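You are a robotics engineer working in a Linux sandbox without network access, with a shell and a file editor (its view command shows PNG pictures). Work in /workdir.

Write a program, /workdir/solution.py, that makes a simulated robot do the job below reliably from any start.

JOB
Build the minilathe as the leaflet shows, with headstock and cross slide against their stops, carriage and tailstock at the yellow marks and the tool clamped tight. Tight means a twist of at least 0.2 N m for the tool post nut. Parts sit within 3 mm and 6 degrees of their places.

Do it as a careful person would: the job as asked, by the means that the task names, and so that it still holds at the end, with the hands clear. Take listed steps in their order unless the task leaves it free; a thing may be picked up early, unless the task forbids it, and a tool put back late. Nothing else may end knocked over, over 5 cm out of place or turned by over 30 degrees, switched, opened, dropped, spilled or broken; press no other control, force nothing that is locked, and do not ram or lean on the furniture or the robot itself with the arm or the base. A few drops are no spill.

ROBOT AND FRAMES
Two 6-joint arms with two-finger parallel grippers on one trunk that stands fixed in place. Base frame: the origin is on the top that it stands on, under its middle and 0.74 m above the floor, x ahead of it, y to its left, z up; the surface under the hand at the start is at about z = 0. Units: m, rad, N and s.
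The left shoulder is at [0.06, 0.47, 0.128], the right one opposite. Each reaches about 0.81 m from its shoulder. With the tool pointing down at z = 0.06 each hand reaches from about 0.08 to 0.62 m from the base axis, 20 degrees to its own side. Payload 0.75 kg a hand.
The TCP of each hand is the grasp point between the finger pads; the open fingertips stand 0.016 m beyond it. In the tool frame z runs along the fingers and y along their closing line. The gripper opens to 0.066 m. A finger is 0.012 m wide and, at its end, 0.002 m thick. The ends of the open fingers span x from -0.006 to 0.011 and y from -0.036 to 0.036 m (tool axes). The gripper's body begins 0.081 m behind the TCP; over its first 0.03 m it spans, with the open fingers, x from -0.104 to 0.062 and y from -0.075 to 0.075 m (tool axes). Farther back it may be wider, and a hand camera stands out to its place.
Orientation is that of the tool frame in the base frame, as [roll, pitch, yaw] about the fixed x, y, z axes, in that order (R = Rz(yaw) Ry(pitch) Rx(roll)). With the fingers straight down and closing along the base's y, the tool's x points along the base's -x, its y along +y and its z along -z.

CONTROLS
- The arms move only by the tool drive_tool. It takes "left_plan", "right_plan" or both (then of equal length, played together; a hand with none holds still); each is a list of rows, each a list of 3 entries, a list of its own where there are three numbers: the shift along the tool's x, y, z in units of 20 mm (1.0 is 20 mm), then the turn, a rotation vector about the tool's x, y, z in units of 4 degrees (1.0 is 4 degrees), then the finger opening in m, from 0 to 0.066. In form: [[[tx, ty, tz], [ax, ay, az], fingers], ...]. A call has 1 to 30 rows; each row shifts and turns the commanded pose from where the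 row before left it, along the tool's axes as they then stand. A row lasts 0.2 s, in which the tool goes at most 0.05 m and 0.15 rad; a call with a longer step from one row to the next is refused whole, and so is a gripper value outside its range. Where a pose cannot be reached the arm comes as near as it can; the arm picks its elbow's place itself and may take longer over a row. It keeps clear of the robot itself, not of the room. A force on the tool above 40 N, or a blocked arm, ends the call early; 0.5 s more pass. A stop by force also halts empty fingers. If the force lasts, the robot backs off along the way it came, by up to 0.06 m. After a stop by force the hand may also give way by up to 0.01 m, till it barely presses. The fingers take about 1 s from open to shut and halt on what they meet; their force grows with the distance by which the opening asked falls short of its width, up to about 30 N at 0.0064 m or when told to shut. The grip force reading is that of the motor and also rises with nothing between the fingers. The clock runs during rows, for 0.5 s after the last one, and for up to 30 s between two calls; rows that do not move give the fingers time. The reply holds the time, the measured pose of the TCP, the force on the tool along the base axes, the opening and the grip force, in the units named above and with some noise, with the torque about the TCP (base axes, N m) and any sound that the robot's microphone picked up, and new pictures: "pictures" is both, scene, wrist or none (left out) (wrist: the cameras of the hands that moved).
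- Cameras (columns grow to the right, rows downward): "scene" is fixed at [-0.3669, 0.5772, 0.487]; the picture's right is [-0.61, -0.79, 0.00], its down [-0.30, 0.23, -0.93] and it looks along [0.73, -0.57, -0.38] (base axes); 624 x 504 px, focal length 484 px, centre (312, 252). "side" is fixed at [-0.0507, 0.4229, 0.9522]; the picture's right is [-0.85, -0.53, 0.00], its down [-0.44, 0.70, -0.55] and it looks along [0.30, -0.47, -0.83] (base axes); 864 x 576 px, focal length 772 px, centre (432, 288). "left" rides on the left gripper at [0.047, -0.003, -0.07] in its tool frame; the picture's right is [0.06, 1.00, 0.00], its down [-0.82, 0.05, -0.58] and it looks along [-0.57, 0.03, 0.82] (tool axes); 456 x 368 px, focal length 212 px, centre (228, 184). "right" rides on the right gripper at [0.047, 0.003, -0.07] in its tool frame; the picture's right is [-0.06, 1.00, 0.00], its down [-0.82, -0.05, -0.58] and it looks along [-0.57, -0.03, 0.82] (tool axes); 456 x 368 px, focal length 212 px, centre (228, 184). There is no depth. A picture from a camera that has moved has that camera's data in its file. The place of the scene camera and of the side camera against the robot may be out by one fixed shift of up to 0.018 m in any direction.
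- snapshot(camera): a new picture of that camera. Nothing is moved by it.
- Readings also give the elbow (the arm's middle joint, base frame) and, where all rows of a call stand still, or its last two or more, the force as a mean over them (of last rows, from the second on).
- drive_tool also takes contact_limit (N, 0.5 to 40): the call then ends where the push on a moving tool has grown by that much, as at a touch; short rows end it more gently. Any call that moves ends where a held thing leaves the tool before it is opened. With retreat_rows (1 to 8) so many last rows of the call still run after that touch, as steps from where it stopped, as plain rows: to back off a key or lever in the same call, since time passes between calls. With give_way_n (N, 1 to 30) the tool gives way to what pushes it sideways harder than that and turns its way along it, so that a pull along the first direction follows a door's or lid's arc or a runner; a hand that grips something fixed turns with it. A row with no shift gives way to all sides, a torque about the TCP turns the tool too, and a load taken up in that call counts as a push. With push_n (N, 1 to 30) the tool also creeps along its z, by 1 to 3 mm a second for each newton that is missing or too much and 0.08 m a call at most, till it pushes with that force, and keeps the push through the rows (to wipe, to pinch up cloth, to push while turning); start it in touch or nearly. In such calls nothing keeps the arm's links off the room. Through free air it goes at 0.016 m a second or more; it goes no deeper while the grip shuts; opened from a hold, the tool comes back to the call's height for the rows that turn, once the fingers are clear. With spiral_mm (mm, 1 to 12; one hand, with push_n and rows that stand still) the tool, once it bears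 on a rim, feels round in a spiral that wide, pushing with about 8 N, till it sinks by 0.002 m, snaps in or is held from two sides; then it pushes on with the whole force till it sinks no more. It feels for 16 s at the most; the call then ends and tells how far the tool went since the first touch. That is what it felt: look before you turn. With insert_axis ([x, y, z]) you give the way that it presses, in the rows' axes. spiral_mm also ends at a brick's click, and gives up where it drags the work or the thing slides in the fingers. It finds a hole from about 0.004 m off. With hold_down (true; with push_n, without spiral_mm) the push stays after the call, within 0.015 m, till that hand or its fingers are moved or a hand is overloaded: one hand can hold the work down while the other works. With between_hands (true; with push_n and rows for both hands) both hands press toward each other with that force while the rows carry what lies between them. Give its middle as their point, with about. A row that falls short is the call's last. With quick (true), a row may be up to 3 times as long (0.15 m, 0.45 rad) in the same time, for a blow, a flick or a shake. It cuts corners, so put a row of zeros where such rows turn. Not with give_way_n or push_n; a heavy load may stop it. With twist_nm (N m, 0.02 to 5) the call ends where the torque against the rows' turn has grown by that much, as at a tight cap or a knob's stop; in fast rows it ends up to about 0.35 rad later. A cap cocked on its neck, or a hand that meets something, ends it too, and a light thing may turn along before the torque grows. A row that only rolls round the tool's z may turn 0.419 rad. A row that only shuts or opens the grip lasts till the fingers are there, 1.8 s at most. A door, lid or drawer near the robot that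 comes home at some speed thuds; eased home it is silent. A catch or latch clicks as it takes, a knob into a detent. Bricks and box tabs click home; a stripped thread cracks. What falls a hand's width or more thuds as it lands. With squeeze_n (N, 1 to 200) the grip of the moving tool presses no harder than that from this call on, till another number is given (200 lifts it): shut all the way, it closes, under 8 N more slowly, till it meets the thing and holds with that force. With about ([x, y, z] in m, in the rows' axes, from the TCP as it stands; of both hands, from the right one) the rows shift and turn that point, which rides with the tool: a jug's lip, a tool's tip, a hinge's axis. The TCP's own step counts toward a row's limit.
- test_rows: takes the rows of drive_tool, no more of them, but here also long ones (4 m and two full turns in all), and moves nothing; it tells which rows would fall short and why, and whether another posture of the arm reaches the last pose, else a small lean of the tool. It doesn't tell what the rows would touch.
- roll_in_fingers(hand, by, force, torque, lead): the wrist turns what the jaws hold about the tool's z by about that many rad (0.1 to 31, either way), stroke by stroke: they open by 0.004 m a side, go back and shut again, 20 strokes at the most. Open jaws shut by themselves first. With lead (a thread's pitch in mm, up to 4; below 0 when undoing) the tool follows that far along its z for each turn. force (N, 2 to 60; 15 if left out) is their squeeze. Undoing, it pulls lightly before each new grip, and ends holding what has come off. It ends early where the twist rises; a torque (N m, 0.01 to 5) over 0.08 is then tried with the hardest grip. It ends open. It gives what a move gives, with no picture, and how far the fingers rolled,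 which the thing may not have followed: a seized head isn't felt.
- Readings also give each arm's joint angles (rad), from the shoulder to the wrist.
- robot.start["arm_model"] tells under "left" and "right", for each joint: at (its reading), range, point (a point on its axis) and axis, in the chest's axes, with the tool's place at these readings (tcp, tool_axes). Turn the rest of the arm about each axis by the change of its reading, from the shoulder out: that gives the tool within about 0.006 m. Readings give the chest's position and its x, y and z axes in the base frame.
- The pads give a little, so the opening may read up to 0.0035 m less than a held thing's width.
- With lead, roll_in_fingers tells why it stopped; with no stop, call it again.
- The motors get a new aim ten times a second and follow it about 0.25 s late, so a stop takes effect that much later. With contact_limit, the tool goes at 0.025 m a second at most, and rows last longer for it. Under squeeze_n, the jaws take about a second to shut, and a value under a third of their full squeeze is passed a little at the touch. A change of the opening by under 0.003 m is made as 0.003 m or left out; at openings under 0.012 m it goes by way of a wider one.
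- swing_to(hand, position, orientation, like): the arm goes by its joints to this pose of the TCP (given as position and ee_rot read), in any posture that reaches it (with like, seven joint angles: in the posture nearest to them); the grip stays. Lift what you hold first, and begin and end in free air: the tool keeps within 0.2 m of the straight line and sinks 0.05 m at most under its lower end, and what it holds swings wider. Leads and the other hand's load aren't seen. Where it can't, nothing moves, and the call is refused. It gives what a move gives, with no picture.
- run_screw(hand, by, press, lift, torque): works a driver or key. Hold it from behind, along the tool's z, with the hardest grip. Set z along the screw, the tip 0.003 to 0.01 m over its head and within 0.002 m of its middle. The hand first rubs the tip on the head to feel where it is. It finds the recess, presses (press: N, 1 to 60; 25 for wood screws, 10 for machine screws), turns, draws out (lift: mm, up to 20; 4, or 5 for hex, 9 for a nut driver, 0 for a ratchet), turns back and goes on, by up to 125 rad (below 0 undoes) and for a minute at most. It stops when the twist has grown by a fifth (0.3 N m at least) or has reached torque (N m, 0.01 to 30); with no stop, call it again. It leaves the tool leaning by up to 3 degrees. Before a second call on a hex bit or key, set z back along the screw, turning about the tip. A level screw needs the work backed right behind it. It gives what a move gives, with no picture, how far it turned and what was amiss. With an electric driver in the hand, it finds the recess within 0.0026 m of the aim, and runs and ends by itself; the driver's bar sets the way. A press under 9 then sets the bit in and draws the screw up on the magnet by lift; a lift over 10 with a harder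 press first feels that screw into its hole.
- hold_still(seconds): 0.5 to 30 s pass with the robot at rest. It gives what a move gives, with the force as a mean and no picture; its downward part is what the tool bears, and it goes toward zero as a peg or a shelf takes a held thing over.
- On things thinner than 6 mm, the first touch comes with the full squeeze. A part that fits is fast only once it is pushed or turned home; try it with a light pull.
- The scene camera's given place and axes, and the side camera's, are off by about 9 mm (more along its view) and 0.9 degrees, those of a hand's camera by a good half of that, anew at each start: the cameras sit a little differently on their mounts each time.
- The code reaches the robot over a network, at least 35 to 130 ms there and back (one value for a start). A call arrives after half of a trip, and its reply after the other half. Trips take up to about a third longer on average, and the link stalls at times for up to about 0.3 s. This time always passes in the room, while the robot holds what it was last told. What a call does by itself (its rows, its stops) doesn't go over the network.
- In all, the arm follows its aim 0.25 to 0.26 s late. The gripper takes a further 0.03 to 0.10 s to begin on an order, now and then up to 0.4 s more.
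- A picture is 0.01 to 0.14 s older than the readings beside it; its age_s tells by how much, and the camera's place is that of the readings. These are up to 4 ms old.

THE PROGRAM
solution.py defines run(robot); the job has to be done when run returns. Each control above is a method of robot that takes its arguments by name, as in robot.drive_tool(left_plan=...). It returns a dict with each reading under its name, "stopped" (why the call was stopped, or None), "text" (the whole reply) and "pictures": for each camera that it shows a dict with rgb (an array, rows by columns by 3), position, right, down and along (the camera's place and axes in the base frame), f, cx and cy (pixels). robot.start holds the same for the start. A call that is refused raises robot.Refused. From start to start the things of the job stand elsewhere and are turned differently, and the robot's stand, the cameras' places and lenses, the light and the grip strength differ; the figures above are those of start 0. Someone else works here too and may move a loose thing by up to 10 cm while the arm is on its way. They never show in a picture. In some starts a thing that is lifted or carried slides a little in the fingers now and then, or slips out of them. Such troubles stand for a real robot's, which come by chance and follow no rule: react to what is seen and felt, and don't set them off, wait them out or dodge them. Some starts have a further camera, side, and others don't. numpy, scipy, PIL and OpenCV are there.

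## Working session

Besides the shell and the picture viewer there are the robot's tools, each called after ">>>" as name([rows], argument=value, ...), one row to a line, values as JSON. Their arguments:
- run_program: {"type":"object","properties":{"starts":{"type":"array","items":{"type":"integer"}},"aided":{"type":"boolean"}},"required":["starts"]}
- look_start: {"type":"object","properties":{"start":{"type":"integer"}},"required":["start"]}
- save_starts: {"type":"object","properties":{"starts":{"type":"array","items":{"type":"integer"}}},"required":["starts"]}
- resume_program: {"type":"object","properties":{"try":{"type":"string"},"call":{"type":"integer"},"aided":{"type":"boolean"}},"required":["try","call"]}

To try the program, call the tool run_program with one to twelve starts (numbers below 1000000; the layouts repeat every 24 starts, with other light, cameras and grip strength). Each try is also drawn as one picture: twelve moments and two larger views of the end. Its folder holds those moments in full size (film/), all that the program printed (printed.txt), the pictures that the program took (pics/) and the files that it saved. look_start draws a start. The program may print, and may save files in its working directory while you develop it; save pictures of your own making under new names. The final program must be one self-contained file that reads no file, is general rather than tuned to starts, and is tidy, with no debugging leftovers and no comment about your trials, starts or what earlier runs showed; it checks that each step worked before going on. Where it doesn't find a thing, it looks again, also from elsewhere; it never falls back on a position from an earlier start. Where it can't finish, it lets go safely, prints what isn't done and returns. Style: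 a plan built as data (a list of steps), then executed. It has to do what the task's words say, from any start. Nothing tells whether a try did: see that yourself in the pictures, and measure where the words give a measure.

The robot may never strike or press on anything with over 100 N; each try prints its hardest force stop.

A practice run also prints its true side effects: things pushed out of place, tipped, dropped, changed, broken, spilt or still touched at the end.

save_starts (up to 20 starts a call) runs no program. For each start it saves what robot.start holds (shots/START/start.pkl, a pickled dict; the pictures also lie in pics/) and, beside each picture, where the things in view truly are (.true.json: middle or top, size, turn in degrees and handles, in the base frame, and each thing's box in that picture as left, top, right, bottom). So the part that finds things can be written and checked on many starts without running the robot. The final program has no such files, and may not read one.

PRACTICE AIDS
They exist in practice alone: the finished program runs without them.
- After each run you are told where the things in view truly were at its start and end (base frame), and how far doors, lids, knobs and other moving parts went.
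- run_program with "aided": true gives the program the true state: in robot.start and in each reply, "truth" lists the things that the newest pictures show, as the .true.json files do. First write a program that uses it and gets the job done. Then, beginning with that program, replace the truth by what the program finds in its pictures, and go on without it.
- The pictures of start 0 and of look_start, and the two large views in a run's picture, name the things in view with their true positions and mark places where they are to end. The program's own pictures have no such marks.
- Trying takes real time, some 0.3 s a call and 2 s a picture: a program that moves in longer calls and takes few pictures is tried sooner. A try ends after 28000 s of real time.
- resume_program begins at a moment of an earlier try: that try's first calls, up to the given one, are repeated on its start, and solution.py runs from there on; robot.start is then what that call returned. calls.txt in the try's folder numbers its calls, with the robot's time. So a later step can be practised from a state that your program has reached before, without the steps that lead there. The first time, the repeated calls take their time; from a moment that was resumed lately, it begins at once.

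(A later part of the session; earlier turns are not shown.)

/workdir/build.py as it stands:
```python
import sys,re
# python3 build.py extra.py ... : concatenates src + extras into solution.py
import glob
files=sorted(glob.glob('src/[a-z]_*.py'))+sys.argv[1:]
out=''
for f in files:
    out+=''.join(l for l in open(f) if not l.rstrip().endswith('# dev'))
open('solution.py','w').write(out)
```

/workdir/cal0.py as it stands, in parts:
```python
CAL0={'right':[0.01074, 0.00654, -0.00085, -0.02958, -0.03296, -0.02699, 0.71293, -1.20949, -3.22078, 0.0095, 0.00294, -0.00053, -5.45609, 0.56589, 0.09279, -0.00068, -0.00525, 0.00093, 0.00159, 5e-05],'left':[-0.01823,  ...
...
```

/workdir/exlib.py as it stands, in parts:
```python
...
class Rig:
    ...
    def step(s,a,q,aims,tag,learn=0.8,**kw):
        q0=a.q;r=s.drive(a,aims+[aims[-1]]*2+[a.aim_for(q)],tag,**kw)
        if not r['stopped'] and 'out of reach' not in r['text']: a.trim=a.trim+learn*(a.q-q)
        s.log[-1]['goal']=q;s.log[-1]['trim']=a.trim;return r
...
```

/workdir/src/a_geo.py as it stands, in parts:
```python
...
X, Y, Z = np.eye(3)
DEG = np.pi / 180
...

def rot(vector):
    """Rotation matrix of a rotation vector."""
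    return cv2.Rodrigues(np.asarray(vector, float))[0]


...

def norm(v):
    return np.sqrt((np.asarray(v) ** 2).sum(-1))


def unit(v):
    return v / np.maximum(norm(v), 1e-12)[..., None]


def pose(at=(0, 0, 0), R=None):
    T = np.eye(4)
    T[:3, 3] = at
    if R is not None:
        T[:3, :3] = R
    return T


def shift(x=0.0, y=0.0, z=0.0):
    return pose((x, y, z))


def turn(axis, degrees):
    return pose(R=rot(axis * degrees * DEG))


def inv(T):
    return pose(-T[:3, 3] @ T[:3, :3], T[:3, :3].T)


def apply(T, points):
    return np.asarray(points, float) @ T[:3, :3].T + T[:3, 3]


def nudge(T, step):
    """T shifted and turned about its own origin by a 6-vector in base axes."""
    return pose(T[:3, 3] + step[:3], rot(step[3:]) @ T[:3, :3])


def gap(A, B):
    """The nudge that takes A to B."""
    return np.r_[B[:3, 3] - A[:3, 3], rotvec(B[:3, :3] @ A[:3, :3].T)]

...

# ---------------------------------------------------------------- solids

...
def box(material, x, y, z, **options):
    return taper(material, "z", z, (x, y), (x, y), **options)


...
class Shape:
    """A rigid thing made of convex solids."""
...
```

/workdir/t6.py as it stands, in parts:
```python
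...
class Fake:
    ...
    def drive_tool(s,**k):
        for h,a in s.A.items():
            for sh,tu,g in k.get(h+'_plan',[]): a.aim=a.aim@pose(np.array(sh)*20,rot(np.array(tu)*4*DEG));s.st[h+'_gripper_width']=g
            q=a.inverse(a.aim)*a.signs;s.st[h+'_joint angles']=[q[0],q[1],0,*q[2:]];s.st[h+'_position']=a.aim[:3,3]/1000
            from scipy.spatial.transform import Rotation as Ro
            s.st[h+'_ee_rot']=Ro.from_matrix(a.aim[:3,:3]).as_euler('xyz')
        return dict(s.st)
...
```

View /workdir/v/m.png

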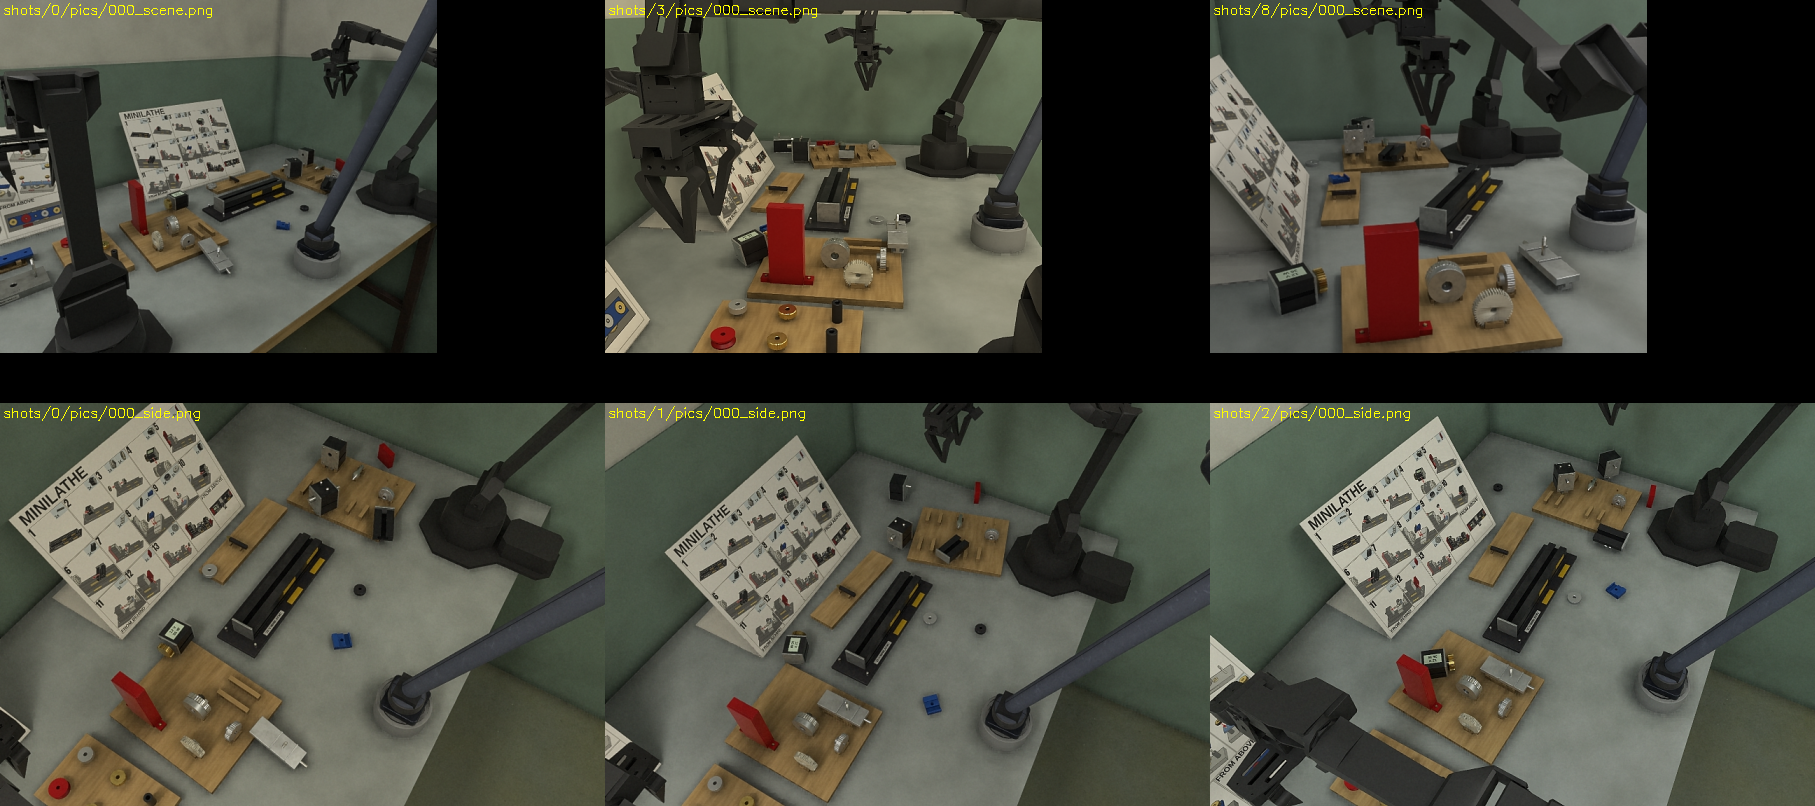

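```bash
cd /workdir && mkdir -p old && cp -r src old/src1 && python3 - <<'E'
s=open('src/a_geo.py').read()
a=s.index('def rot(vector)');b=s.index('# ---------------------------------------------------------------- solids')
new='''def norm(v):
    return np.sqrt((np.asarray(v) ** 2).sum(-1))


def unit(v):
    return v / np.maximum(norm(v), 1e-12)[..., None]


def transposed(M):
    return np.swapaxes(M, -1, -2)


CROSS = np.cross(np.eye(3), np.eye(3)[:, None])


def rot(vector):
    """Rotation matrices of rotation vectors."""
    angle = norm(vector)[..., None, None] + 1e-12
    K = np.tensordot(vector, CROSS, 1) / angle
    return np.eye(3) + np.sin(angle) * K + (1 - np.cos(angle)) * (K @ K)


def rotvec(T):
    """Rotation vectors of rotations or poses."""
    R = T[..., :3, :3]
    skew = (R - transposed(R))[..., (2, 0, 1), (1, 2, 0)] / 2
    cosine = (np.einsum("...ii", R) - 1) / 2
    axis = unit(skew)
    if np.any(cosine < -0.999):
        square = R + transposed(R) - 2 * cosine[..., None, None] * np.eye(3)
        longest = np.take_along_axis(square, norm(square).argmax(-1)[..., None, None], -2)[..., 0, :]
        longest = unit(longest) * np.where((longest * skew).sum(-1) < 0, -1, 1)[..., None]
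        axis = np.where(cosine[..., None] < -0.999, longest, axis)
    return axis * np.arctan2(norm(skew), cosine)[..., None]


def pose(at=(0, 0, 0), R=np.eye(3)):
    T = np.zeros(np.broadcast_shapes(np.shape(at)[:-1], R.shape[:-2]) + (4, 4))
    T[..., :3, 3], T[..., :3, :3], T[..., 3, 3] = at, R, 1
    return T


def shift(x=0.0, y=0.0, z=0.0):
    return pose((x, y, z))


def turn(axis, degrees):
    return pose(R=rot(np.multiply.outer(degrees, axis * DEG)))


def inv(T):
    R = transposed(T[..., :3, :3])
    return pose(-(R @ T[..., :3, 3:])[..., 0], R)


def apply(T, points):
    """One point or several under one pose or several."""
    at = T[..., None, :3, 3] if np.ndim(points) > 1 else T[..., :3, 3]
    return np.asarray(points, float) @ transposed(T[..., :3, :3]) + at


def nudge(T, step):
    """T shifted and turned about its own origin by a 6-vector in base axes."""
    return pose(T[..., :3, 3] + step[..., :3], rot(step[..., 3:]) @ T[..., :3, :3])


def gap(A, B):
    """The nudge that takes A to B."""
    return np.concatenate([B[..., :3, 3] - A[..., :3, 3], rotvec(B[..., :3, :3] @ transposed(A[..., :3, :3]))], -1)


def moved(T, by):
    return pose(T[..., :3, 3] + by, T[..., :3, :3])


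def six(length, degrees):
    """A 6-vector of lengths and angles."""
    return np.r_[np.broadcast_to(length, 3), np.broadcast_to(degrees, 3) * DEG]


'''
open('src/a_geo.py','w').write(s[:a]+new+s[b:])
E
cat > src/d_arm.py <<'E'
from src.a_geo import *  # dev


# ---------------------------------------------------------------- one arm

UPPER_ARM, FOREARM, WRIST_TO_TCP = np.array([59.55, 0, 300]), 300.0, 200.0
# The part of each joint's range that is used: elbow up, and clear of the stretched elbow and wrist.
JOINT_LOW = np.array([-150, -75, 24, -135, 8, -173]) * DEG
JOINT_HIGH = np.array([150, 68, 165, 135, 124, 173]) * DEG
FLANGE = turn(Y, 90)[:3, :3]
OPEN = 66.0
# How far an aim has to lead each joint to overcome its friction, and how far each joint gives per N mm.
DEAD_BAND = np.array([0.2, 0.55, 0.4, 0.2, 0.28, 0.22]) * DEG
GIVE = DEG / np.array([1800, 4500, 4300, 440, 700, 200])
# Spread of an arm's errors: joint zeros, camera mount, place and lean of the foot, flex under its own weight.
CALIBRATION_SPREAD = np.r_[np.array([1, 0.4, 0.4, 2.5, 2.5, 2.5]) * DEG, six(3, 0.5), six((4, 4, 1.5), 0.3)[:5],
                           np.full(3, 0.15 * DEG)]


def euler(angles):
    roll, pitch, yaw = angles
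    return rot(Z * yaw) @ rot(Y * pitch) @ rot(X * roll)


class Arm:
    """Kinematics, calibration and present state of one arm. Joint angles are as the right arm counts them."""

    def __init__(self, name, start):
        self.name = name
        self.side = side = 1 if name == "left" else -1
        self.shoulder = (np.array(start["arm_model"][name]["point"][1]) + start["chest position"]) * 1000
        self.signs = np.array([-side, 1, 1, -side, 1, -side])
        along = unit(np.array([-0.573, 0.034 * side, 0.819]))
        right = unit(np.cross([-0.817, 0.049 * side, -0.574], along))
        self.mount = pose((47.3, -2.8 * side, -70), np.c_[right, np.cross(along, right), along])
        self.calibration = np.zeros(len(CALIBRATION_SPREAD))
        self.read(start)
        self.aim, self.trim, self.lead = self.q, np.zeros(6), np.zeros(6)
        self.fingers, self.load = OPEN, 0.0

    def frames(self, q):
        """Tool pose as the motors tell it, with a point on each joint's axis and the axes."""
        R = rot(q[..., None] * np.array([Z, Y, Y, X, Y, X]) - np.outer(np.arange(6) == 2, Y * np.pi / 2))
        for joint in range(1, 6):
            R[..., joint, :, :] = R[..., joint - 1, :, :] @ R[..., joint, :, :]
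        elbow = self.shoulder + R[..., 1, :, :] @ UPPER_ARM
        wrist = elbow + R[..., 2, :, 0] * FOREARM
        points = np.stack(np.broadcast_arrays(self.shoulder, self.shoulder, elbow, wrist, wrist, wrist), -2)
        axes = transposed(R)[..., np.arange(6), (2, 1, 1, 0, 1, 0), :]
        return pose(wrist + WRIST_TO_TCP * R[..., 5, :, 0], R[..., 5, :, :] @ FLANGE), points, axes

    def jacobian(self, q, about=(0, 0, 0)):
        """How a point given in the tool's frame shifts, and the tool turns, with each joint."""
        T, points, axes = self.frames(q)
        return transposed(np.concatenate([np.cross(axes, apply(T, about)[..., None, :] - points), axes], -1))

    def weight_torque(self, q):
        """Torque of the arm's own weight on each joint, N m."""
        T, points, axes = self.frames(q)
        shoulder, elbow, wrist = np.moveaxis(points[..., 1:4, :], -2, 0)
        centres = np.stack([0.3 * shoulder + 0.7 * elbow, (elbow + wrist) / 2, apply(T, (-10, 0, -110))], -2)
        levers = (centres[..., None, :, :] - points[..., None, :]) / 1000
        torques = 7.7 * (levers[..., 0] * axes[..., 1:2] - levers[..., 1] * axes[..., :1])
        return (torques * (np.arange(6)[:, None] <= (1, 2, 5))).sum(-1)

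    def errors(self, q, calibration):
        """What has to be added to the joint readings, and the pose that takes the told foot to the true one."""
        c, zero = calibration, 0 * calibration[..., :1]
        flex = np.concatenate([zero, zero, c[..., 17:], zero], -1) * self.weight_torque(q)
        return c[..., :6] + flex, nudge(pose(self.shoulder), np.concatenate([c[..., 12:17], zero], -1)) @ pose(-self.shoulder)

    def tool(self, q=None, calibration=None):
        """True pose of the tool."""
        q = self.q if q is None else q
        offsets, foot = self.errors(q, self.calibration if calibration is None else calibration)
        return foot @ self.frames(q + offsets)[0]

    def eye(self, calibration=None):
        """True pose of the hand camera in the tool's frame."""
        return nudge(self.mount, (self.calibration if calibration is None else calibration)[..., 6:12])

    def camera(self, q=None, calibration=None):
        return self.tool(q, calibration) @ self.eye(calibration)

    def solve(self, T, margin=0.0):
        """Joint readings at which the tool is truly at T; not a number where the arm can't get there."""
        T = inv(self.errors(self.q, self.calibration)[1]) @ T
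        x, y, z = np.moveaxis(T[..., :3, 3] - WRIST_TO_TCP * T[..., :3, 2] - self.shoulder, -1, 0)
        out, upper, kink = np.hypot(x, y), norm(UPPER_ARM), np.arctan2(UPPER_ARM[0], UPPER_ARM[2])
        reach, waist = np.clip(np.hypot(out, z), 20, upper + FOREARM - 0.1), np.arctan2(y, x)
        shoulder = np.arctan2(out, z) - kink - np.arccos((upper ** 2 + reach ** 2 - FOREARM ** 2) / (2 * upper * reach))
        elbow = np.pi + kink - np.arccos((upper ** 2 + FOREARM ** 2 - reach ** 2) / (2 * upper * FOREARM))
        forearm = rot(Z * waist[..., None]) @ rot(Y * (shoulder + elbow - np.pi / 2)[..., None])
        M = transposed(forearm) @ T[..., :3, :3] @ FLANGE.T
        q = np.stack([waist, shoulder, elbow, np.arctan2(M[..., 1, 0], -M[..., 2, 0]),
                      np.arccos(np.clip(M[..., 0, 0], -1, 1)), np.arctan2(M[..., 0, 1], M[..., 0, 2])], -1)
        q = q - self.errors(q, self.calibration)[0]
        return np.where(((q > JOINT_LOW + margin) & (q < JOINT_HIGH - margin)).all(-1)[..., None], q, np.nan)

    def read(self, reply):
        """Takes the readings of a reply; the fine position reading sharpens the coarse joint angles."""
        name = self.name
        q = np.array(reply[name + "_joint angles"])[[0, 1, 3, 4, 5, 6]] * self.signs
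        told = pose(np.array(reply[name + "_position"]) * 1000, euler(reply[name + "_ee_rot"]))
        weights = 1 / six(0.07, 0.06)
        J = self.jacobian(q) * weights[:, None]
        self.q = q + np.linalg.solve(J.T @ J + np.eye(6) / 0.0006 ** 2, J.T @ (gap(self.frames(q)[0], told) * weights))
        self.width = reply[name + "_gripper_width"] * 1000
        self.force = np.array(reply[name + "_force"])

    def aim_for(self, q, lead=0.0):
        """The aim that brings the joints to q; lead is, for each, the way that it moves there: 1, -1 or 0."""
        sag = 0.12 * DEG * Y[[0, 1, 0, 0, 0, 0]] * self.weight_torque(q) - self.jacobian(q)[..., 2, :] * self.load * GIVE
        return q - sag - self.trim + DEAD_BAND * lead

    def rows(self, aims, pace=1.0):
        """Rows that lead the commanded pose through joint aims, and the aim that each row ends at."""
        path = [self.aim]
        for aim in aims:
            count = excess = 1
            while excess >= 1:
                count = int(np.ceil(count * excess))
                part = np.linspace(path[-1], aim, count + 1)
                poses = self.frames(part)[0]
                steps = gap(poses[:-1], poses[1:])
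                excess = max(norm(steps[:, :3]).max() / 42, norm(steps[:, 3:]).max() / 0.14) / pace
            path += list(part[1:])
        poses = self.frames(np.array(path))[0]
        steps = inv(poses[:-1]) @ poses[1:]
        return [[(s[:3, 3] / 20).tolist(), (rotvec(s) / (4 * DEG)).tolist(), self.fingers / 1000] for s in steps], path[1:]
E
cat > t11.py <<'E'
from src.d_arm import *
import pickle,importlib.util,time
sp=importlib.util.spec_from_file_location('o','old/src1/d_arm.py');o=importlib.util.module_from_spec(sp);sp.loader.exec_module(o)
exec(open('cal0.py').read())
st=pickle.load(open('shots/0/start.pkl','rb'));a=Arm('left',st);b=o.Arm('left',st);a.calibration=b.calibration=np.array(CAL0['left'])
q=np.random.default_rng(0).uniform(JOINT_LOW,JOINT_HIGH*.7,(1000,6));q[:,1]=np.abs(q[:,1])*.5
print(np.abs(a.camera(q)[5]-b.camera(q[5])).max(),np.abs(a.jacobian(q)[7]-b.jacobian(q[7])).max(),np.nanmax(np.abs(a.solve(a.tool(q))-q)),np.isnan(a.solve(a.tool(q))).mean())
v=unit(np.random.randn(100,3))*np.r_[np.linspace(0,3.1415,90),[np.pi-1e-9]*10][:,None];print(np.abs(rot(rotvec(rot(v)))-rot(v)).max(),rot(Z*.1)@X)
t=time.time();a.solve(a.tool(q));print(time.time()-t);t=time.time();[a.solve(a.tool(q[0])) for i in range(100)];print((time.time()-t)/100)
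E
OMP_NUM_THREADS=1 python3 t11.py
```

```text
9.117684385273606e-11 1.0288658813806251e-10 8.301888935752233e-05 0.0
9.607557804880429e-13 [0.99500417 0.09983342 0.        ]
0.009584426879882812
0.0005987024307250976
```

```bash
cd /workdir && cat > exp6.py <<'E'

import pickle,time
from scipy.spatial.transform import Rotation as Ro
np.set_printoptions(precision=2,suppress=True,linewidth=170)
DOWN=turn(Y,180)
SCATTER=np.array([.1,.14,.1,.1,.1,.1])*DEG
def run(robot):
    rng=np.random.default_rng(int(robot.start['right_position'][0]*1e4));LOG=[];st=robot.start
    def drive(a,aims,tag,**kw):
        rows,path=a.rows(aims);q0=a.q
        for i in range(0,len(rows),30): r=robot.drive_tool(**{a.name+'_plan':rows[i:i+30]})
        a.aim=path[-1];a.read(r);LOG.append(dict(tag=tag,hand=a.name,aim=a.aim,q=a.q,q0=q0,t=r['time'],lead=a.lead,trim=a.trim,**kw))
        if r['stopped'] or 'out of reach' in r['text']: print(r['stopped'],r['text'][-300:]);a.aim=a.q
    def go(a,q,lead,gain,tag,hold=1,**kw):
        a.lead=lead;drive(a,[a.aim_for(q,lead)]*(1+hold),tag,goal=q,**kw);a.trim=a.trim+gain*(a.q-q)*np.abs(lead)
    def step(a,T,d,mode):
        if mode==0:
            q=a.solve(T);dq=q-a.q;return q,np.sign(dq)*(np.abs(dq)>.02*DEG)
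        e=gap(a.tool(),T);W=np.diag(1/six(.2,.6));W[:3,:3]-=np.outer(d,d)*(1/.2-1/1.2);J=W@a.jacobian(a.q);e=W@e;best=None
        for use in product((0,1),repeat=6):
            use=np.array(use);Ju=J*use;dq=np.linalg.solve(Ju.T@Ju+np.eye(6)*1e-3,Ju.T@e);s=np.sign(dq)*use
            c=((J@dq-e)**2).sum()+((norm(J.T)*SCATTER*use*np.where(s==a.lead,.4,1))**2).sum()
            if best is None or c<best[0]: best=c,dq,s
        return a.q+best[1],best[2]
    a=Arm('right',st);k=int(st['right_position'][0]*1e4)%2
    for trial in range(24):
        while True:
            T=shift(rng.uniform(180,440),rng.uniform(-350,-20),205)@turn(Z,rng.uniform(0,360))@turn(Y,rng.uniform(0,35))@turn(Z,rng.uniform(0,360))@DOWN
            d=-Z if trial%3==0 else rot(Z*rng.uniform(0,7))@X;q=a.solve(moved(T,-18*d),5*DEG)
            if np.isfinite(q+a.solve(T)).all() and abs(q[5])<2 and q[1]>-.3: break
        go(a,q,np.sign(q-a.q),.6,'go',2)
        if trial in(6,7,8,9):
            U=a.frames(a.aim)[0]
            try:
                r=robot.swing_to(hand='right',position=(U[:3,3]/1000).tolist(),orientation=Ro.from_matrix(U[:3,:3]).as_euler('xyz').tolist());q0=a.q;a.read(r);print('swing',r['time']-LOG[-1]['t'],(a.q-q0)/DEG,a.trim/DEG)
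                if trial==6: print(r['text'][-250:]);a.trim=a.trim*0
            except robot.Refused as e: print('refused',e)
        mode=trial%2;E=[]
        for x in(15,12,9,6,3,0):
            G=moved(T,-x*d);q,lead=step(a,G,d,mode);go(a,q,lead,.6,'step',mode=mode);e=gap(G,a.tool());E.append(norm(e[:3]-d*(e[:3]@d)));LOG[-1]['lat']=E[-1]
        print(trial,mode,'V' if d[2] else 'H',np.array(E),'rot %.2f'%(norm(e[3:])/DEG),'trim',a.trim/DEG)
    pickle.dump(LOG,open('log.pkl','wb'))
E
python3 build.py exp6.py
```

```text
(no output)
```

>>> run_program(starts=[2])

```text
start 2: the program ran to its end; ended at 217 s after 172 calls; force stops 0; side effects: none; picture: runs/012_start2/film.png
truly, at the start (base frame, m): lathe bed middle [0.332, -0.104, 0.026], turned -90.0 degrees; headstock middle [0.423, -0.477, 0.05], turned -50.0 degrees; spindle gear middle [0.291, 0.244, 0.033], turned -89.0 degrees; motor unit middle [0.414, 0.165, 0.032], turned 37.0 degrees; gear guard middle [0.404, 0.239, 0.078], turned -93.0 degrees; lathe chuck middle [0.329, 0.18, 0.035], turned -98.0 degrees; carriage middle [0.233, -0.345, 0.022], turned 88.0 degrees; cross slide middle [0.274, 0.123, 0.038], turned -93.0 degrees; tool post middle [0.166, -0.204, 0.006], turned 161.0 degrees; turning tool middle [0.463, -0.177, 0.023], turned -87.0 degrees; clamp ring middle [0.243, -0.139, 0.004], turned 149.0 degrees; tailstock middle [0.332, -0.599, 0.034], turned 141.0 degrees; tail centre middle [0.352, -0.51, 0.028], turned 89.0 degrees; end stop middle [0.193, -0.546, 0.021], turned 12.0 degrees; handwheel middle [0.253, 0.186, 0.029], turned -93.0 degrees; handwheel middle [0.262, -0.476, 0.029], turned -98.0 degrees
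truly, at the end (base frame, m): lathe bed middle [0.332, -0.104, 0.026], turned -90.0 degrees; headstock middle [0.423, -0.477, 0.05], turned -50.0 degrees; spindle gear middle [0.291, 0.244, 0.033], turned -89.0 degrees; motor unit middle [0.414, 0.165, 0.032], turned 37.0 degrees; gear guard middle [0.404, 0.239, 0.078], turned -93.0 degrees; lathe chuck middle [0.329, 0.18, 0.035], turned -98.0 degrees; carriage middle [0.233, -0.345, 0.022], turned 88.0 degrees; cross slide middle [0.274, 0.123, 0.038], turned -93.0 degrees; tool post middle [0.166, -0.204, 0.006], turned 161.0 degrees; turning tool middle [0.463, -0.177, 0.023], turned -87.0 degrees; clamp ring middle [0.243, -0.139, 0.004], turned 149.0 degrees; tailstock middle [0.332, -0.599, 0.034], turned 141.0 degrees; tail centre middle [0.352, -0.51, 0.028], turned 89.0 degrees; end stop middle [0.193, -0.546, 0.021], turned 12.0 degrees; handwheel middle [0.253, 0.186, 0.029], turned -93.0 degrees; handwheel middle [0.262, -0.476, 0.029], turned -98.0 degrees
, 0.0], [0.0, 0.0, 1.0]]
4 0 H [5.26 5.33 5.31 5.4  5.44 5.47] rot 4.87 trim [-12.47   9.71  -8.85   5.67  -8.     7.56]
5 1 H [17.82  9.03  4.2   2.52  0.47  0.34] rot 1.54 trim [-0.15 -1.    0.37  0.13 -0.05 -0.29]
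swing 0.7999999999999972 [ 0.64 -0.02  0.35 -0.9  -0.8   1.59] [-0.59 -0.7   0.17  0.63  0.39 -0.84]
t_gripper_width: 0.066
right_grasp_force: 0.1
right_joint angles: [0.23, -0.269, 0.0, 1.995, 0.536, 1.141, 1.295]
right_elbow: [0.038, -0.475, 0.433]
chest position: [0.0, 0.0001, 0.128]
chest axes: [[1.0, 0.0, 0.0], [0.0, 1.0, 0.0], [0.0, 0.0, 1.0]]
6 0 V [1.09 0.76 0.58 0.58 0.34 0.54] rot 0.21 trim [-0.1   0.23  0.56  0.06 -0.14 -0.29]
swing 0.8000000000000114 [ 0.    0.02 -0.04  0.    0.01 -0.  ] [ 0.05  0.24  0.53 -0.    0.09 -0.08]
7 1 H [0.67 0.61 0.24 0.31 0.75 0.5 ] rot 1.49 trim [ 0.05  0.28  0.45 -0.04  0.23  0.08]
swing 0.7999999999999972 [-0.03  0.   -0.02  0.07 -0.01 -0.01] [0.07 0.25 0.4  0.03 0.29 0.01]
8 0 H [2.03 0.95 1.11 0.82 0.39 1.34] rot 0.28 trim [-0.01  0.1   0.54 -0.15  0.12 -0.11]
swing 0.7000000000000028 [-0.    0.03 -0.06  0.01  0.02 -0.  ] [ 0.02  0.19  0.36 -0.07  0.28 -0.16]
9 1 V [0.39 0.58 0.36 0.19 0.12 0.17] rot 0.40 trim [ 0.02  0.05  0.41 -0.07 -0.08 -0.06]
10 0 H [2.57 1.54 1.94 0.44 1.06 0.76] rot 0.16 trim [-0.01 -0.09  0.5   0.11  0.11 -0.08]
11 1 H [1.32 0.43 0.84 0.16 0.4  0.49] rot 0.22 trim [-0.07  0.    0.6   0.26  0.1  -0.32]
12 0 V [1.09 0.73 0.7  0.38 1.31 1.58] rot 0.16 trim [-0.03  0.14  0.64  0.31 -0.22  0.05]
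13 1 H [1.08 1.27 0.64 1.06 0.49 1.34] rot 3.52 trim [ 0.01  0.23  0.51  0.07 -0.23 -0.04]
14 0 H [0.75 0.49 0.44 1.13 0.84 0.46] rot 0.14 trim [-0.03  0.01  0.64  0.09  0.25 -0.07]
15 1 V [0.86 1.19 1.67 1.59 1.63 0.22] rot 0.51 trim [ 0.02  0.32  0.86  0.19 -0.16  0.02]
16 0 H [1.03 0.63 0.79 0.82 0.54 0.69] rot 0.09 trim [ 0.16  0.25  0.67 -0.09 -0.22  0.07]
17 1 H [3.14 1.68 1.72 0.09 1.27 0.68] rot 1.48 trim [ 0.15  0.31  0.64 -0.17 -0.09  0.01]
18 0 V [0.95 0.38 0.43 0.78 0.39 0.35] rot 0.38 trim [-0.04 -0.15  0.84  0.09 -0.41 -0.09]
19 1 H [1.19 0.51 0.73 0.52 1.76 0.48] rot 0.80 trim [-0.08 -0.22  0.8   0.01 -0.2  -0.01]
20 0 H [0.47 0.92 0.37 0.1  0.8  0.85] rot 0.12 trim [-0.04  0.04  0.52  0.27  0.04 -0.11]
21 1 V [0.12 0.03 0.52 0.17 0.65 0.31] rot 0.40 trim [-0.05  0.06  0.61  0.17 -0.21 -0.  ]
22 0 H [1.72 2.35 0.76 0.26 0.77 0.84] rot 0.05 trim [ 0.09 -0.06  0.81 -0.05 -0.2   0.2 ]
23 1 H [0.46 1.   0.72 0.22 0.92 0.78] rot 3.05 trim [ 0.11 -0.01  0.64  0.01  0.04  0.18]
```

```bash
cd /workdir && head -30 runs/012_start2/printed.txt | cut -c1-330 | grep -v "^right_\|^chest" | head -14; cat > t12.py <<'E'
import pickle,numpy as np
from src.d_arm import *
np.set_printoptions(precision=2,suppress=True,linewidth=190,floatmode='fixed',sign=' ')
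L=pickle.load(open('runs/012_start2/log.pkl','rb'))
for i in list(range(70,77))+list(range(84,91))+list(range(140,147))+list(range(154,161)):
    r=L[i];print(i,r['tag'][:2],'moved',(r['q']-r['q0'])/DEG,'aim-q',(r['aim']-r['q'])/DEG,'daim',(r['aim']-L[i-1]['aim'])/DEG)
E
python3 t12.py
```

```text
0 0 V [3.06 1.41 1.01 0.33 0.82 0.93] rot 0.20 trim [ 0.14  0.24 -0.18 -0.54  0.2   0.1 ]
1 1 H [0.52 0.37 0.23 0.44 0.51 0.06] rot 0.64 trim [ 0.04  0.05 -0.01 -0.54 -0.11  0.11]
2 0 H [1.56 1.61 0.68 0.35 0.25 0.8 ] rot 0.36 trim [ 0.15  0.04 -0.59 -0.23  0.77  0.13]
3 1 V [0.47 0.48 0.72 0.46 0.53 0.92] rot 0.36 trim [ 0.08 -0.09  0.19 -0.42  0.05  0.29]
None and out of reach, approached as far as the arm can: row 9 (row 9: the arm would meet the robot's body; short by 0.011 m and 0.087 rad)
right joints allow a turn about the tool's z of: [4.712, -1.222]
None ht hand out of reach, approached as far as the arm can: row 1 (row 1: the arm would meet the robot's body; short by 0.011 m and 0.07 rad)
right joints allow a turn about the tool's z of: [4.712, 0.0]
None t hand out of reach, approached as far as the arm can: row 1 (row 1: the arm would meet the robot's body; short by 0.017 m and 0.105 rad)
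right joints allow a turn about the tool's z of: [4.712, 0.0]
None t hand out of reach, approached as far as the arm can: row 1 (row 1: the arm would meet the robot's body; short by 0.022 m and 0.122 rad)
right joints allow a turn about the tool's z of: [4.712, 0.0]
None t hand out of reach, approached as far as the arm can: row 1 (row 1: the arm would meet the robot's body; short by 0.019 m and 0.105 rad)
right joints allow a turn about the tool's z of: [4.712, 0.0]
70 go moved [ 30.25  15.00 -21.83   8.23   2.79  35.56] aim-q [-0.32 -0.07 -1.15  0.09  0.31  0.12] daim [ 29.95  15.59 -22.95   8.24   3.29  35.32]
71 st moved [-1.18  0.66 -1.12 -0.23  0.50 -0.73] aim-q [-0.16 -0.22 -0.78 -0.18 -0.10 -0.02] daim [-1.02  0.50 -0.75 -0.49  0.10 -0.88]
72 st moved [ 0.17  0.33 -0.32  0.11 -0.58 -0.00] aim-q [-0.03 -0.22 -0.88  0.17 -0.21 -0.22] daim [ 0.30  0.34 -0.42  0.45 -0.68 -0.20]
73 st moved [-0.85  0.26 -0.43  0.21  0.36 -0.88] aim-q [ 0.03 -0.11 -1.02 -0.25  0.30  0.26] daim [-0.79  0.36 -0.57 -0.20  0.87 -0.40]
74 st moved [ 0.29  0.61 -0.81 -0.39  0.51  0.58] aim-q [ 0.08 -0.27 -0.87 -0.04 -0.02  0.04] daim [ 0.34  0.44 -0.66 -0.18  0.18  0.36]
75 st moved [-0.50  0.27 -0.53  0.46 -0.32 -0.99] aim-q [-0.24 -0.23 -0.88  0.02 -0.29 -0.04] daim [-0.82  0.31 -0.54  0.52 -0.59 -1.07]
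76 st moved [-0.38  0.32 -0.56 -0.18  0.38 -0.11] aim-q [-0.16 -0.16 -0.91 -0.34  0.15 -0.17] daim [-0.30  0.39 -0.59 -0.54  0.82 -0.23]
84 go moved [ 10.22  33.81 -48.06   7.74  30.23  82.08] aim-q [ 0.01 -0.10 -1.26 -0.10  0.42  0.24] daim [ 10.34  33.66 -48.37   7.96  30.51  82.23]
85 st moved [-0.37  0.07  0.45  0.01 -0.62 -0.19] aim-q [-0.17 -0.13 -0.37 -0.30  0.02 -0.05] daim [-0.56  0.04  1.33 -0.19 -1.02 -0.48]
86 st moved [ 0.23 -0.01  0.58 -0.11 -0.39  0.19] aim-q [ 0.06 -1.26 -0.30 -0.17 -0.03  0.36] daim [ 0.47 -1.14  0.66  0.03 -0.44  0.60]
87 st moved [-0.16  0.02  0.70  0.05 -0.57  0.11] aim-q [-0.25 -1.35 -0.30  0.01 -0.01  0.37] daim [-0.47 -0.06  0.70  0.23 -0.56  0.12]
88 st moved [ 0.04 -0.04  0.63  0.03 -0.39  0.53] aim-q [ 0.13 -1.41 -0.26  0.06 -0.19 -0.01] daim [ 0.42 -0.10  0.66  0.08 -0.56  0.14]
89 st moved [ 0.03 -0.06  0.61  0.41 -0.73 -0.30] aim-q [-0.10 -1.45 -0.21 -0.27 -0.13 -0.25] daim [-0.20 -0.10  0.66  0.08 -0.67 -0.54]
90 st moved [-0.19  0.03  0.69 -0.36 -0.70  0.17] aim-q [-0.11 -1.56 -0.24 -0.48 -0.01  0.17] daim [-0.20 -0.08  0.66 -0.56 -0.58  0.60]
140 go moved [  1.72 -19.89  29.18 -23.67 -49.87  13.43] aim-q [ 0.01 -1.24 -0.19 -0.22 -0.22 -0.09] daim [  1.67 -20.57  30.16 -23.87 -49.97  13.48]
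141 st moved [-0.85 -0.05 -0.09  0.48 -0.30 -1.11] aim-q [-0.14 -1.10 -1.11 -0.10 -0.11 -0.12] daim [-1.00  0.08 -1.01  0.60 -0.18 -1.13]
142 st moved [-0.29  0.27 -0.44 -0.39 -0.01 -0.23] aim-q [-0.19  0.02 -1.03 -0.08 -0.15 -0.21] daim [-0.34  1.40 -0.37 -0.37 -0.05 -0.32]
143 st moved [-0.37  0.22 -0.22  0.59  0.01 -0.43] aim-q [-0.24  0.12 -1.12  0.11 -0.25 -0.26] daim [-0.42  0.32 -0.31  0.78 -0.09 -0.48]
144 st moved [-0.55  0.52 -0.55  0.22 -0.12 -0.64] aim-q [-0.14 -0.02 -0.97  0.03 -0.27 -0.12] daim [-0.45  0.37 -0.40  0.15 -0.15 -0.51]
145 st moved [-0.40  0.32 -0.25  0.20 -0.10 -0.41] aim-q [-0.11 -0.09 -1.00 -0.04 -0.28 -0.13] daim [-0.37  0.25 -0.29  0.13 -0.11 -0.42]
146 st moved [-0.31  0.23 -0.50  0.22 -0.01 -0.50] aim-q [-0.18 -0.07 -0.86 -0.13 -0.36 -0.08] daim [-0.37  0.25 -0.36  0.13 -0.09 -0.46]
154 go moved [ 19.96 -11.38  11.54  14.69 -32.35 101.24] aim-q [ 0.06 -1.13  0.13  0.21 -0.58 -0.01] daim [ 19.97 -11.89  11.91  15.05 -32.90 101.20]
155 st moved [ 0.33  0.01  0.01 -0.00 -1.00  0.16] aim-q [ 0.08  0.23 -0.41  0.21  0.00  0.17] daim [ 0.35  1.37 -0.53  0.00 -0.41  0.34]
156 st moved [ 0.40  0.50  0.02 -0.11  0.38  0.64] aim-q [ 0.11  0.19 -1.16 -0.14  0.30  0.06] daim [ 0.43  0.47 -0.74 -0.46  0.69  0.53]
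157 st moved [ 0.48  0.51 -0.70 -0.10 -0.27  0.42] aim-q [ 0.10  0.06 -1.02 -0.10 -0.15  0.07] daim [ 0.46  0.37 -0.56 -0.06 -0.72  0.43]
158 st moved [ 0.48  0.25 -0.31 -0.03 -0.09  0.56] aim-q [ 0.07  0.09 -1.06 -0.14 -0.11 -0.03] daim [ 0.45  0.28 -0.35 -0.06 -0.05  0.46]
159 st moved [ 0.30  0.36 -0.27 -0.05 -0.12  0.24] aim-q [ 0.19  0.07 -1.17 -0.20 -0.04  0.13] daim [ 0.43  0.34 -0.38 -0.11 -0.05  0.40]
160 st moved [ 0.62  0.17 -0.33 -0.22  0.01  0.68] aim-q [ 0.09  0.23 -1.27 -0.13  0.19 -0.03] daim [ 0.51  0.34 -0.43 -0.14  0.25  0.53]
```

```bash
cd /workdir && cat > t12.py <<'E'
import pickle,numpy as np
from src.d_arm import *
np.set_printoptions(precision=2,suppress=True,linewidth=190,floatmode='fixed',sign=' ')
L=pickle.load(open('runs/012_start2/log.pkl','rb'));a=Arm('right',pickle.load(open('shots/2/start.pkl','rb')))
print('blocked',L[28]['goal']/DEG,L[28]['q']/DEG,L[28]['q0']/DEG);print(a.tool(L[28]['q']))
for nm,sel in(('step',[r for r in L[43:] if r['tag']=='step']),('go',[r for r in L[43:] if r['tag']=='go'])):
    Q=np.array([r['q'] for r in sel]);M=(Q-[r['q0'] for r in sel])/DEG;D=([r['aim'] for r in sel]-Q)/DEG;W=a.weight_torque(Q)
    for j in range(6):
        k=np.abs(M[:,j])>.15;s=np.sign(M[k,j]);A=np.c_[np.ones(k.sum()),W[k,j],s,s*np.abs(W[k,j])]
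        if j in(0,5): A=A[:,[0,2]]
        x=np.linalg.lstsq(A,D[k,j])[0];x2=np.linalg.lstsq(A[:,1:3],D[k,j])[0];print(nm,j,k.sum(),'W %.2f+-%.2f'%(W[:,j].mean(),W[:,j].std()),x,'rms %.3f'%np.std(A@x-D[k,j]),x2,'%.3f'%np.sqrt(np.mean((A[:,1:3]@x2-D[k,j])**2)))
E
python3 t12.py
```

```text
blocked [  78.90   -9.81  108.14  -22.34   81.67 -100.70] [ 76.54  -8.86 107.38 -20.87  79.94 -98.31] [ 50.11  -0.53  98.20  -3.87  59.30 -69.21]
[[   0.94   -0.04    0.35  201.94]
 [  -0.02   -1.00   -0.05 -178.32]
 [   0.35    0.04   -0.94  202.00]
 [   0.00    0.00    0.00    1.00]]
step 0 59 W 0.00+-0.00 [-0.05  0.11] rms 0.090 [ 0.12] 0.103
step 1 47 W 5.39+-1.45 [-0.14 -0.11  0.38  0.05] rms 0.137 [-0.14  0.66] 0.170
step 2 76 W 3.51+-0.17 [-2.86  0.64 -0.57  0.28] rms 0.184 [-0.18  0.36] 0.229
step 3 61 W 0.06+-0.15 [-0.04 -0.62  0.04  0.46] rms 0.140 [-0.68  0.09] 0.149
step 4 87 W 0.06+-0.15 [ 0.05 -0.49  0.13  0.13] rms 0.178 [-0.47  0.12] 0.184
step 5 78 W -0.00+-0.02 [ 0.02  0.10] rms 0.170 [ 0.10] 0.171
go 0 17 W 0.00+-0.00 [-0.05  0.10] rms 0.118 [ 0.08] 0.128
go 1 17 W 5.47+-1.41 [-0.36 -0.07 -0.08  0.12] rms 0.166 [-0.12  0.60] 0.253
go 2 17 W 3.50+-0.16 [-4.72  1.16  1.42 -0.32] rms 0.293 [-0.18  0.42] 0.364
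go 3 17 W 0.08+-0.13 [ 0.04 -0.94  0.11 -0.04] rms 0.097 [-0.76  0.11] 0.102
go 4 17 W 0.05+-0.15 [ 0.10 -0.96  0.13 -0.35] rms 0.231 [-0.53  0.13] 0.248
go 5 17 W -0.01+-0.01 [-0.05  0.11] rms 0.184 [ 0.12] 0.191
```

```bash
cd /workdir && python3 - <<'E'
s=open('src/d_arm.py').read()
s=s.replace("DEAD_BAND = np.array([0.2, 0.55, 0.4, 0.2, 0.28, 0.22]) * DEG","DEAD_BAND = np.array([0.11, 0.58, 0.36, 0.08, 0.13, 0.09]) * DEG\nSAG = np.array([0, 0.135, 0.18, 0.7, 0.5, 0]) * DEG")
s=s.replace("0.12 * DEG * Y[[0, 1, 0, 0, 0, 0]] * self.weight_torque(q)","SAG * self.weight_torque(q)")
open('src/d_arm.py','w').write(s)
E
cat > exp7.py <<'E'

import pickle,re
DOWN=turn(Y,180)
def run(robot):
    a=Arm('right',robot.start);T0=a.tool();rng=np.random.default_rng(1);OUT=[]
    for k in range(260):
        az=rng.uniform(-75,10);z=rng.uniform(30,330);R=turn(Z,rng.uniform(0,360))@turn(Y,rng.uniform(0,50))@turn(Z,rng.uniform(0,360))@DOWN
        if k<200: P=np.array([turn(Z,az)@shift(r,0,z)@turn(Z,-az)@R for r in np.arange(330,40,-12)])
        else: P=np.array([shift(60,-470)@turn(Z,az+70)@shift(r,0,z)@R for r in np.arange(330,40,-12)])
        q=a.solve(P);ok=np.isfinite(q[:,0])
        n=len(P) if ok.all() else ok.argmin()
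        if n<6 or np.abs(q[:n,5]).max()>2.9: continue
        P=np.concatenate([a.tool(np.linspace(a.q,q[0],5)[:-1]),P[:n]]);S=inv(P[:-1])@P[1:]
        try: r=robot.test_rows(right_plan=[[(s[:3,3]/20).tolist(),(rotvec(s)/(4*DEG)).tolist(),.066] for s in S])
        except robot.Refused as e: print(e);continue
        OUT.append((P,r['text']))
        if len(OUT)<3: print(r['text'][:400])
    pickle.dump(OUT,open('log.pkl','wb'))
E
python3 build.py exp7.py
```

```text
(no output)
```

>>> run_program(starts=[2])

```text
start 2: the program ran to its end; ended at 11 s after 168 calls; force stops 0; side effects: none; picture: runs/013_start2/film.png
truly, at the start (base frame, m): lathe bed middle [0.332, -0.104, 0.026], turned -90.0 degrees; headstock middle [0.423, -0.477, 0.05], turned -50.0 degrees; spindle gear middle [0.291, 0.244, 0.033], turned -89.0 degrees; motor unit middle [0.414, 0.165, 0.032], turned 37.0 degrees; gear guard middle [0.404, 0.239, 0.078], turned -93.0 degrees; lathe chuck middle [0.329, 0.18, 0.035], turned -98.0 degrees; carriage middle [0.233, -0.345, 0.022], turned 88.0 degrees; cross slide middle [0.274, 0.123, 0.038], turned -93.0 degrees; tool post middle [0.166, -0.204, 0.006], turned 161.0 degrees; turning tool middle [0.463, -0.177, 0.023], turned -87.0 degrees; clamp ring middle [0.243, -0.139, 0.004], turned 149.0 degrees; tailstock middle [0.332, -0.599, 0.034], turned 141.0 degrees; tail centre middle [0.352, -0.51, 0.028], turned 89.0 degrees; end stop middle [0.193, -0.546, 0.021], turned 12.0 degrees; handwheel middle [0.253, 0.186, 0.029], turned -93.0 degrees; handwheel middle [0.262, -0.476, 0.029], turned -98.0 degrees
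truly, at the end (base frame, m): lathe bed middle [0.332, -0.104, 0.026], turned -90.0 degrees; headstock middle [0.423, -0.477, 0.05], turned -50.0 degrees; spindle gear middle [0.291, 0.244, 0.033], turned -89.0 degrees; motor unit middle [0.414, 0.165, 0.032], turned 37.0 degrees; gear guard middle [0.404, 0.239, 0.078], turned -93.0 degrees; lathe chuck middle [0.329, 0.18, 0.035], turned -98.0 degrees; carriage middle [0.233, -0.345, 0.022], turned 88.0 degrees; cross slide middle [0.274, 0.123, 0.038], turned -93.0 degrees; tool post middle [0.166, -0.204, 0.006], turned 161.0 degrees; turning tool middle [0.463, -0.177, 0.023], turned -87.0 degrees; clamp ring middle [0.243, -0.139, 0.004], turned 149.0 degrees; tailstock middle [0.332, -0.599, 0.034], turned 141.0 degrees; tail centre middle [0.352, -0.51, 0.028], turned 89.0 degrees; end stop middle [0.193, -0.546, 0.021], turned 12.0 degrees; handwheel middle [0.253, 0.186, 0.029], turned -93.0 degrees; handwheel middle [0.262, -0.476, 0.029], turned -98.0 degrees
right hand would fall short: row 9, 10, 11, 12, 13, 14, 15, 16, 17, 18, 19, 20, 21, 22, 23, 24, 25 (row 9: the arm would meet the robot's body; short by 0.013 m and 0.0 rad; no clear posture reaches the last pose from here)
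right hand would fall short: row 6, 7, 8, 9, 10, 11, 12, 13, 14, 15, 16, 17, 18, 19, 20, 21, 22, 23, 24, 25, 26, 27, 28 (row 6: the arm would meet the robot's body; short by 0.009 m and 0.0 rad; no clear posture reaches the last pose from here)
```

```bash
cd /workdir && cat > t13.py <<'E'
import pickle,re,numpy as np,cv2
from src.d_arm import *
np.set_printoptions(precision=0,suppress=True,linewidth=190)
O=pickle.load(open('runs/013_start2/log.pkl','rb'))
H=Shape(box('finger',(-28,22),75,(-106,-71)),box('finger',(-104,-58),23,(-140,-88)),box('finger',(20,62),11,(-92,-68)),box('finger',28,28,(-200,-106)),box('finger',6,35,(0,16)))
B=[];free=[];why={}
for P,t in O:
    m=re.search(r'\(row (\d+): ([^;]*); short by ([\d.]+)',t)
    if not m: free.append(P[-1]);continue
    i=int(m[1]);why[m[2]]=why.get(m[2],0)+1
    if i<=4 or 'body' not in m[2]: continue
    d=unit(P[i][:3,3]-P[i-1][:3,3]);B.append(moved(P[i],-d*float(m[3])*1000))
print(why,len(B),len(free))
pts=np.r_[H.marks[::3]];im=np.full((700,1500,3),255,np.uint8)
for T in B:
    p=apply(T,pts);r=np.hypot(p[:,0],p[:,1]);r2=np.hypot(p[:,0]-60,p[:,1]+470)
    if r.min()<r2.min():
        i=r.argmin();cv2.circle(im,(int(r[i]*2),int(690-p[i,2]*1.3)),3,(0,0,255),-1);cv2.circle(im,(int(700+p[i,0]*1.5),int(100-p[i,1]*1.5)),3,(0,0,int(min(255,p[i,2]/2))),-1)
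    else: i=r2.argmin();cv2.circle(im,(int(1100+r2[i]*2),int(690-p[i,2]*1.3)),3,(255,0,0),-1)
for T in free:
    p=apply(T,pts);r=np.hypot(p[:,0],p[:,1]);r2=np.hypot(p[:,0]-60,p[:,1]+470);i=r.argmin()
    if r.min()<250: cv2.circle(im,(int(r[i]*2),int(690-p[i,2]*1.3)),3,(0,200,0),1)
    i=r2.argmin();cv2.circle(im,(int(1100+r2[i]*2),int(690-p[i,2]*1.3)),3,(0,200,0),1)
for k in range(0,300,50): cv2.putText(im,str(k),(k*2,698),0,.4,0);cv2.putText(im,str(k),(1100+k*2,698),0,.4,0);cv2.putText(im,str(k*2),(0,int(690-k*2.6)),0,.4,0);cv2.putText(im,str(k),(int(700+k*1.5),100),0,.4,0);cv2.putText(im,str(-k),(660,int(100+k*1.5)),0,.4,0)
cv2.imwrite('v/a.png',cv2.resize(im,None,fx=.7,fy=.7,interpolation=cv2.INTER_AREA))
E
python3 t13.py
```

```text
{"the arm would meet the robot's body": 148} 137 20
```

View /workdir/v/a.png

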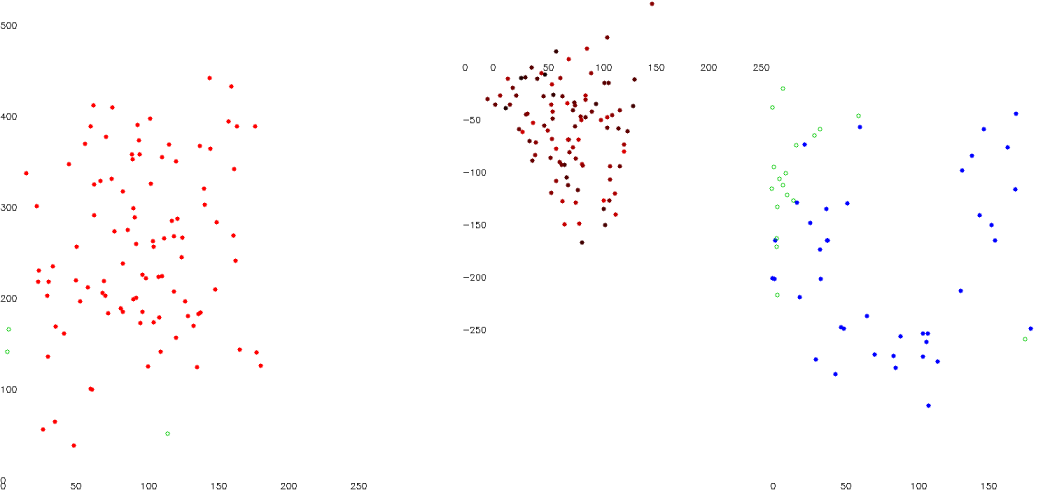

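```bash
cd /workdir && cat >> t13.py <<'E'
a=Arm('right',pickle.load(open('shots/2/start.pkl','rb')));B=np.array(B);F=np.array(free)
im=np.full((1000,1500,3),255,np.uint8)
for c,back in enumerate((0,100,200)):
    for S,col in((B,None),(F,(0,180,0))):
        p=apply(S,(0,0,-back))
        for x,y,z in p:
            k=col or (int(np.clip(-y/2,0,255)),0,int(np.clip(255+y/2,0,255)))
            cv2.circle(im,(int(c*500+100+x),int(490-z*.9)),3,k,-1);cv2.circle(im,(int(c*500+100+x),int(600-y*.7)),3,col or (int(np.clip(z/2,0,255)),0,int(np.clip(255-z/2,0,255))),-1)
    for k in range(0,400,100): cv2.putText(im,str(k),(c*500+100+k,505),0,.5,0);cv2.putText(im,str(k),(c*500,int(490-k*.9)),0,.5,0);cv2.putText(im,str(-k),(c*500,int(600+k*.7)),0,.5,0)
cv2.imwrite('v/a.png',cv2.resize(im,None,fx=.75,fy=.75,interpolation=cv2.INTER_AREA))
E
python3 t13.py
```

```text
{"the arm would meet the robot's body": 148} 137 20
```

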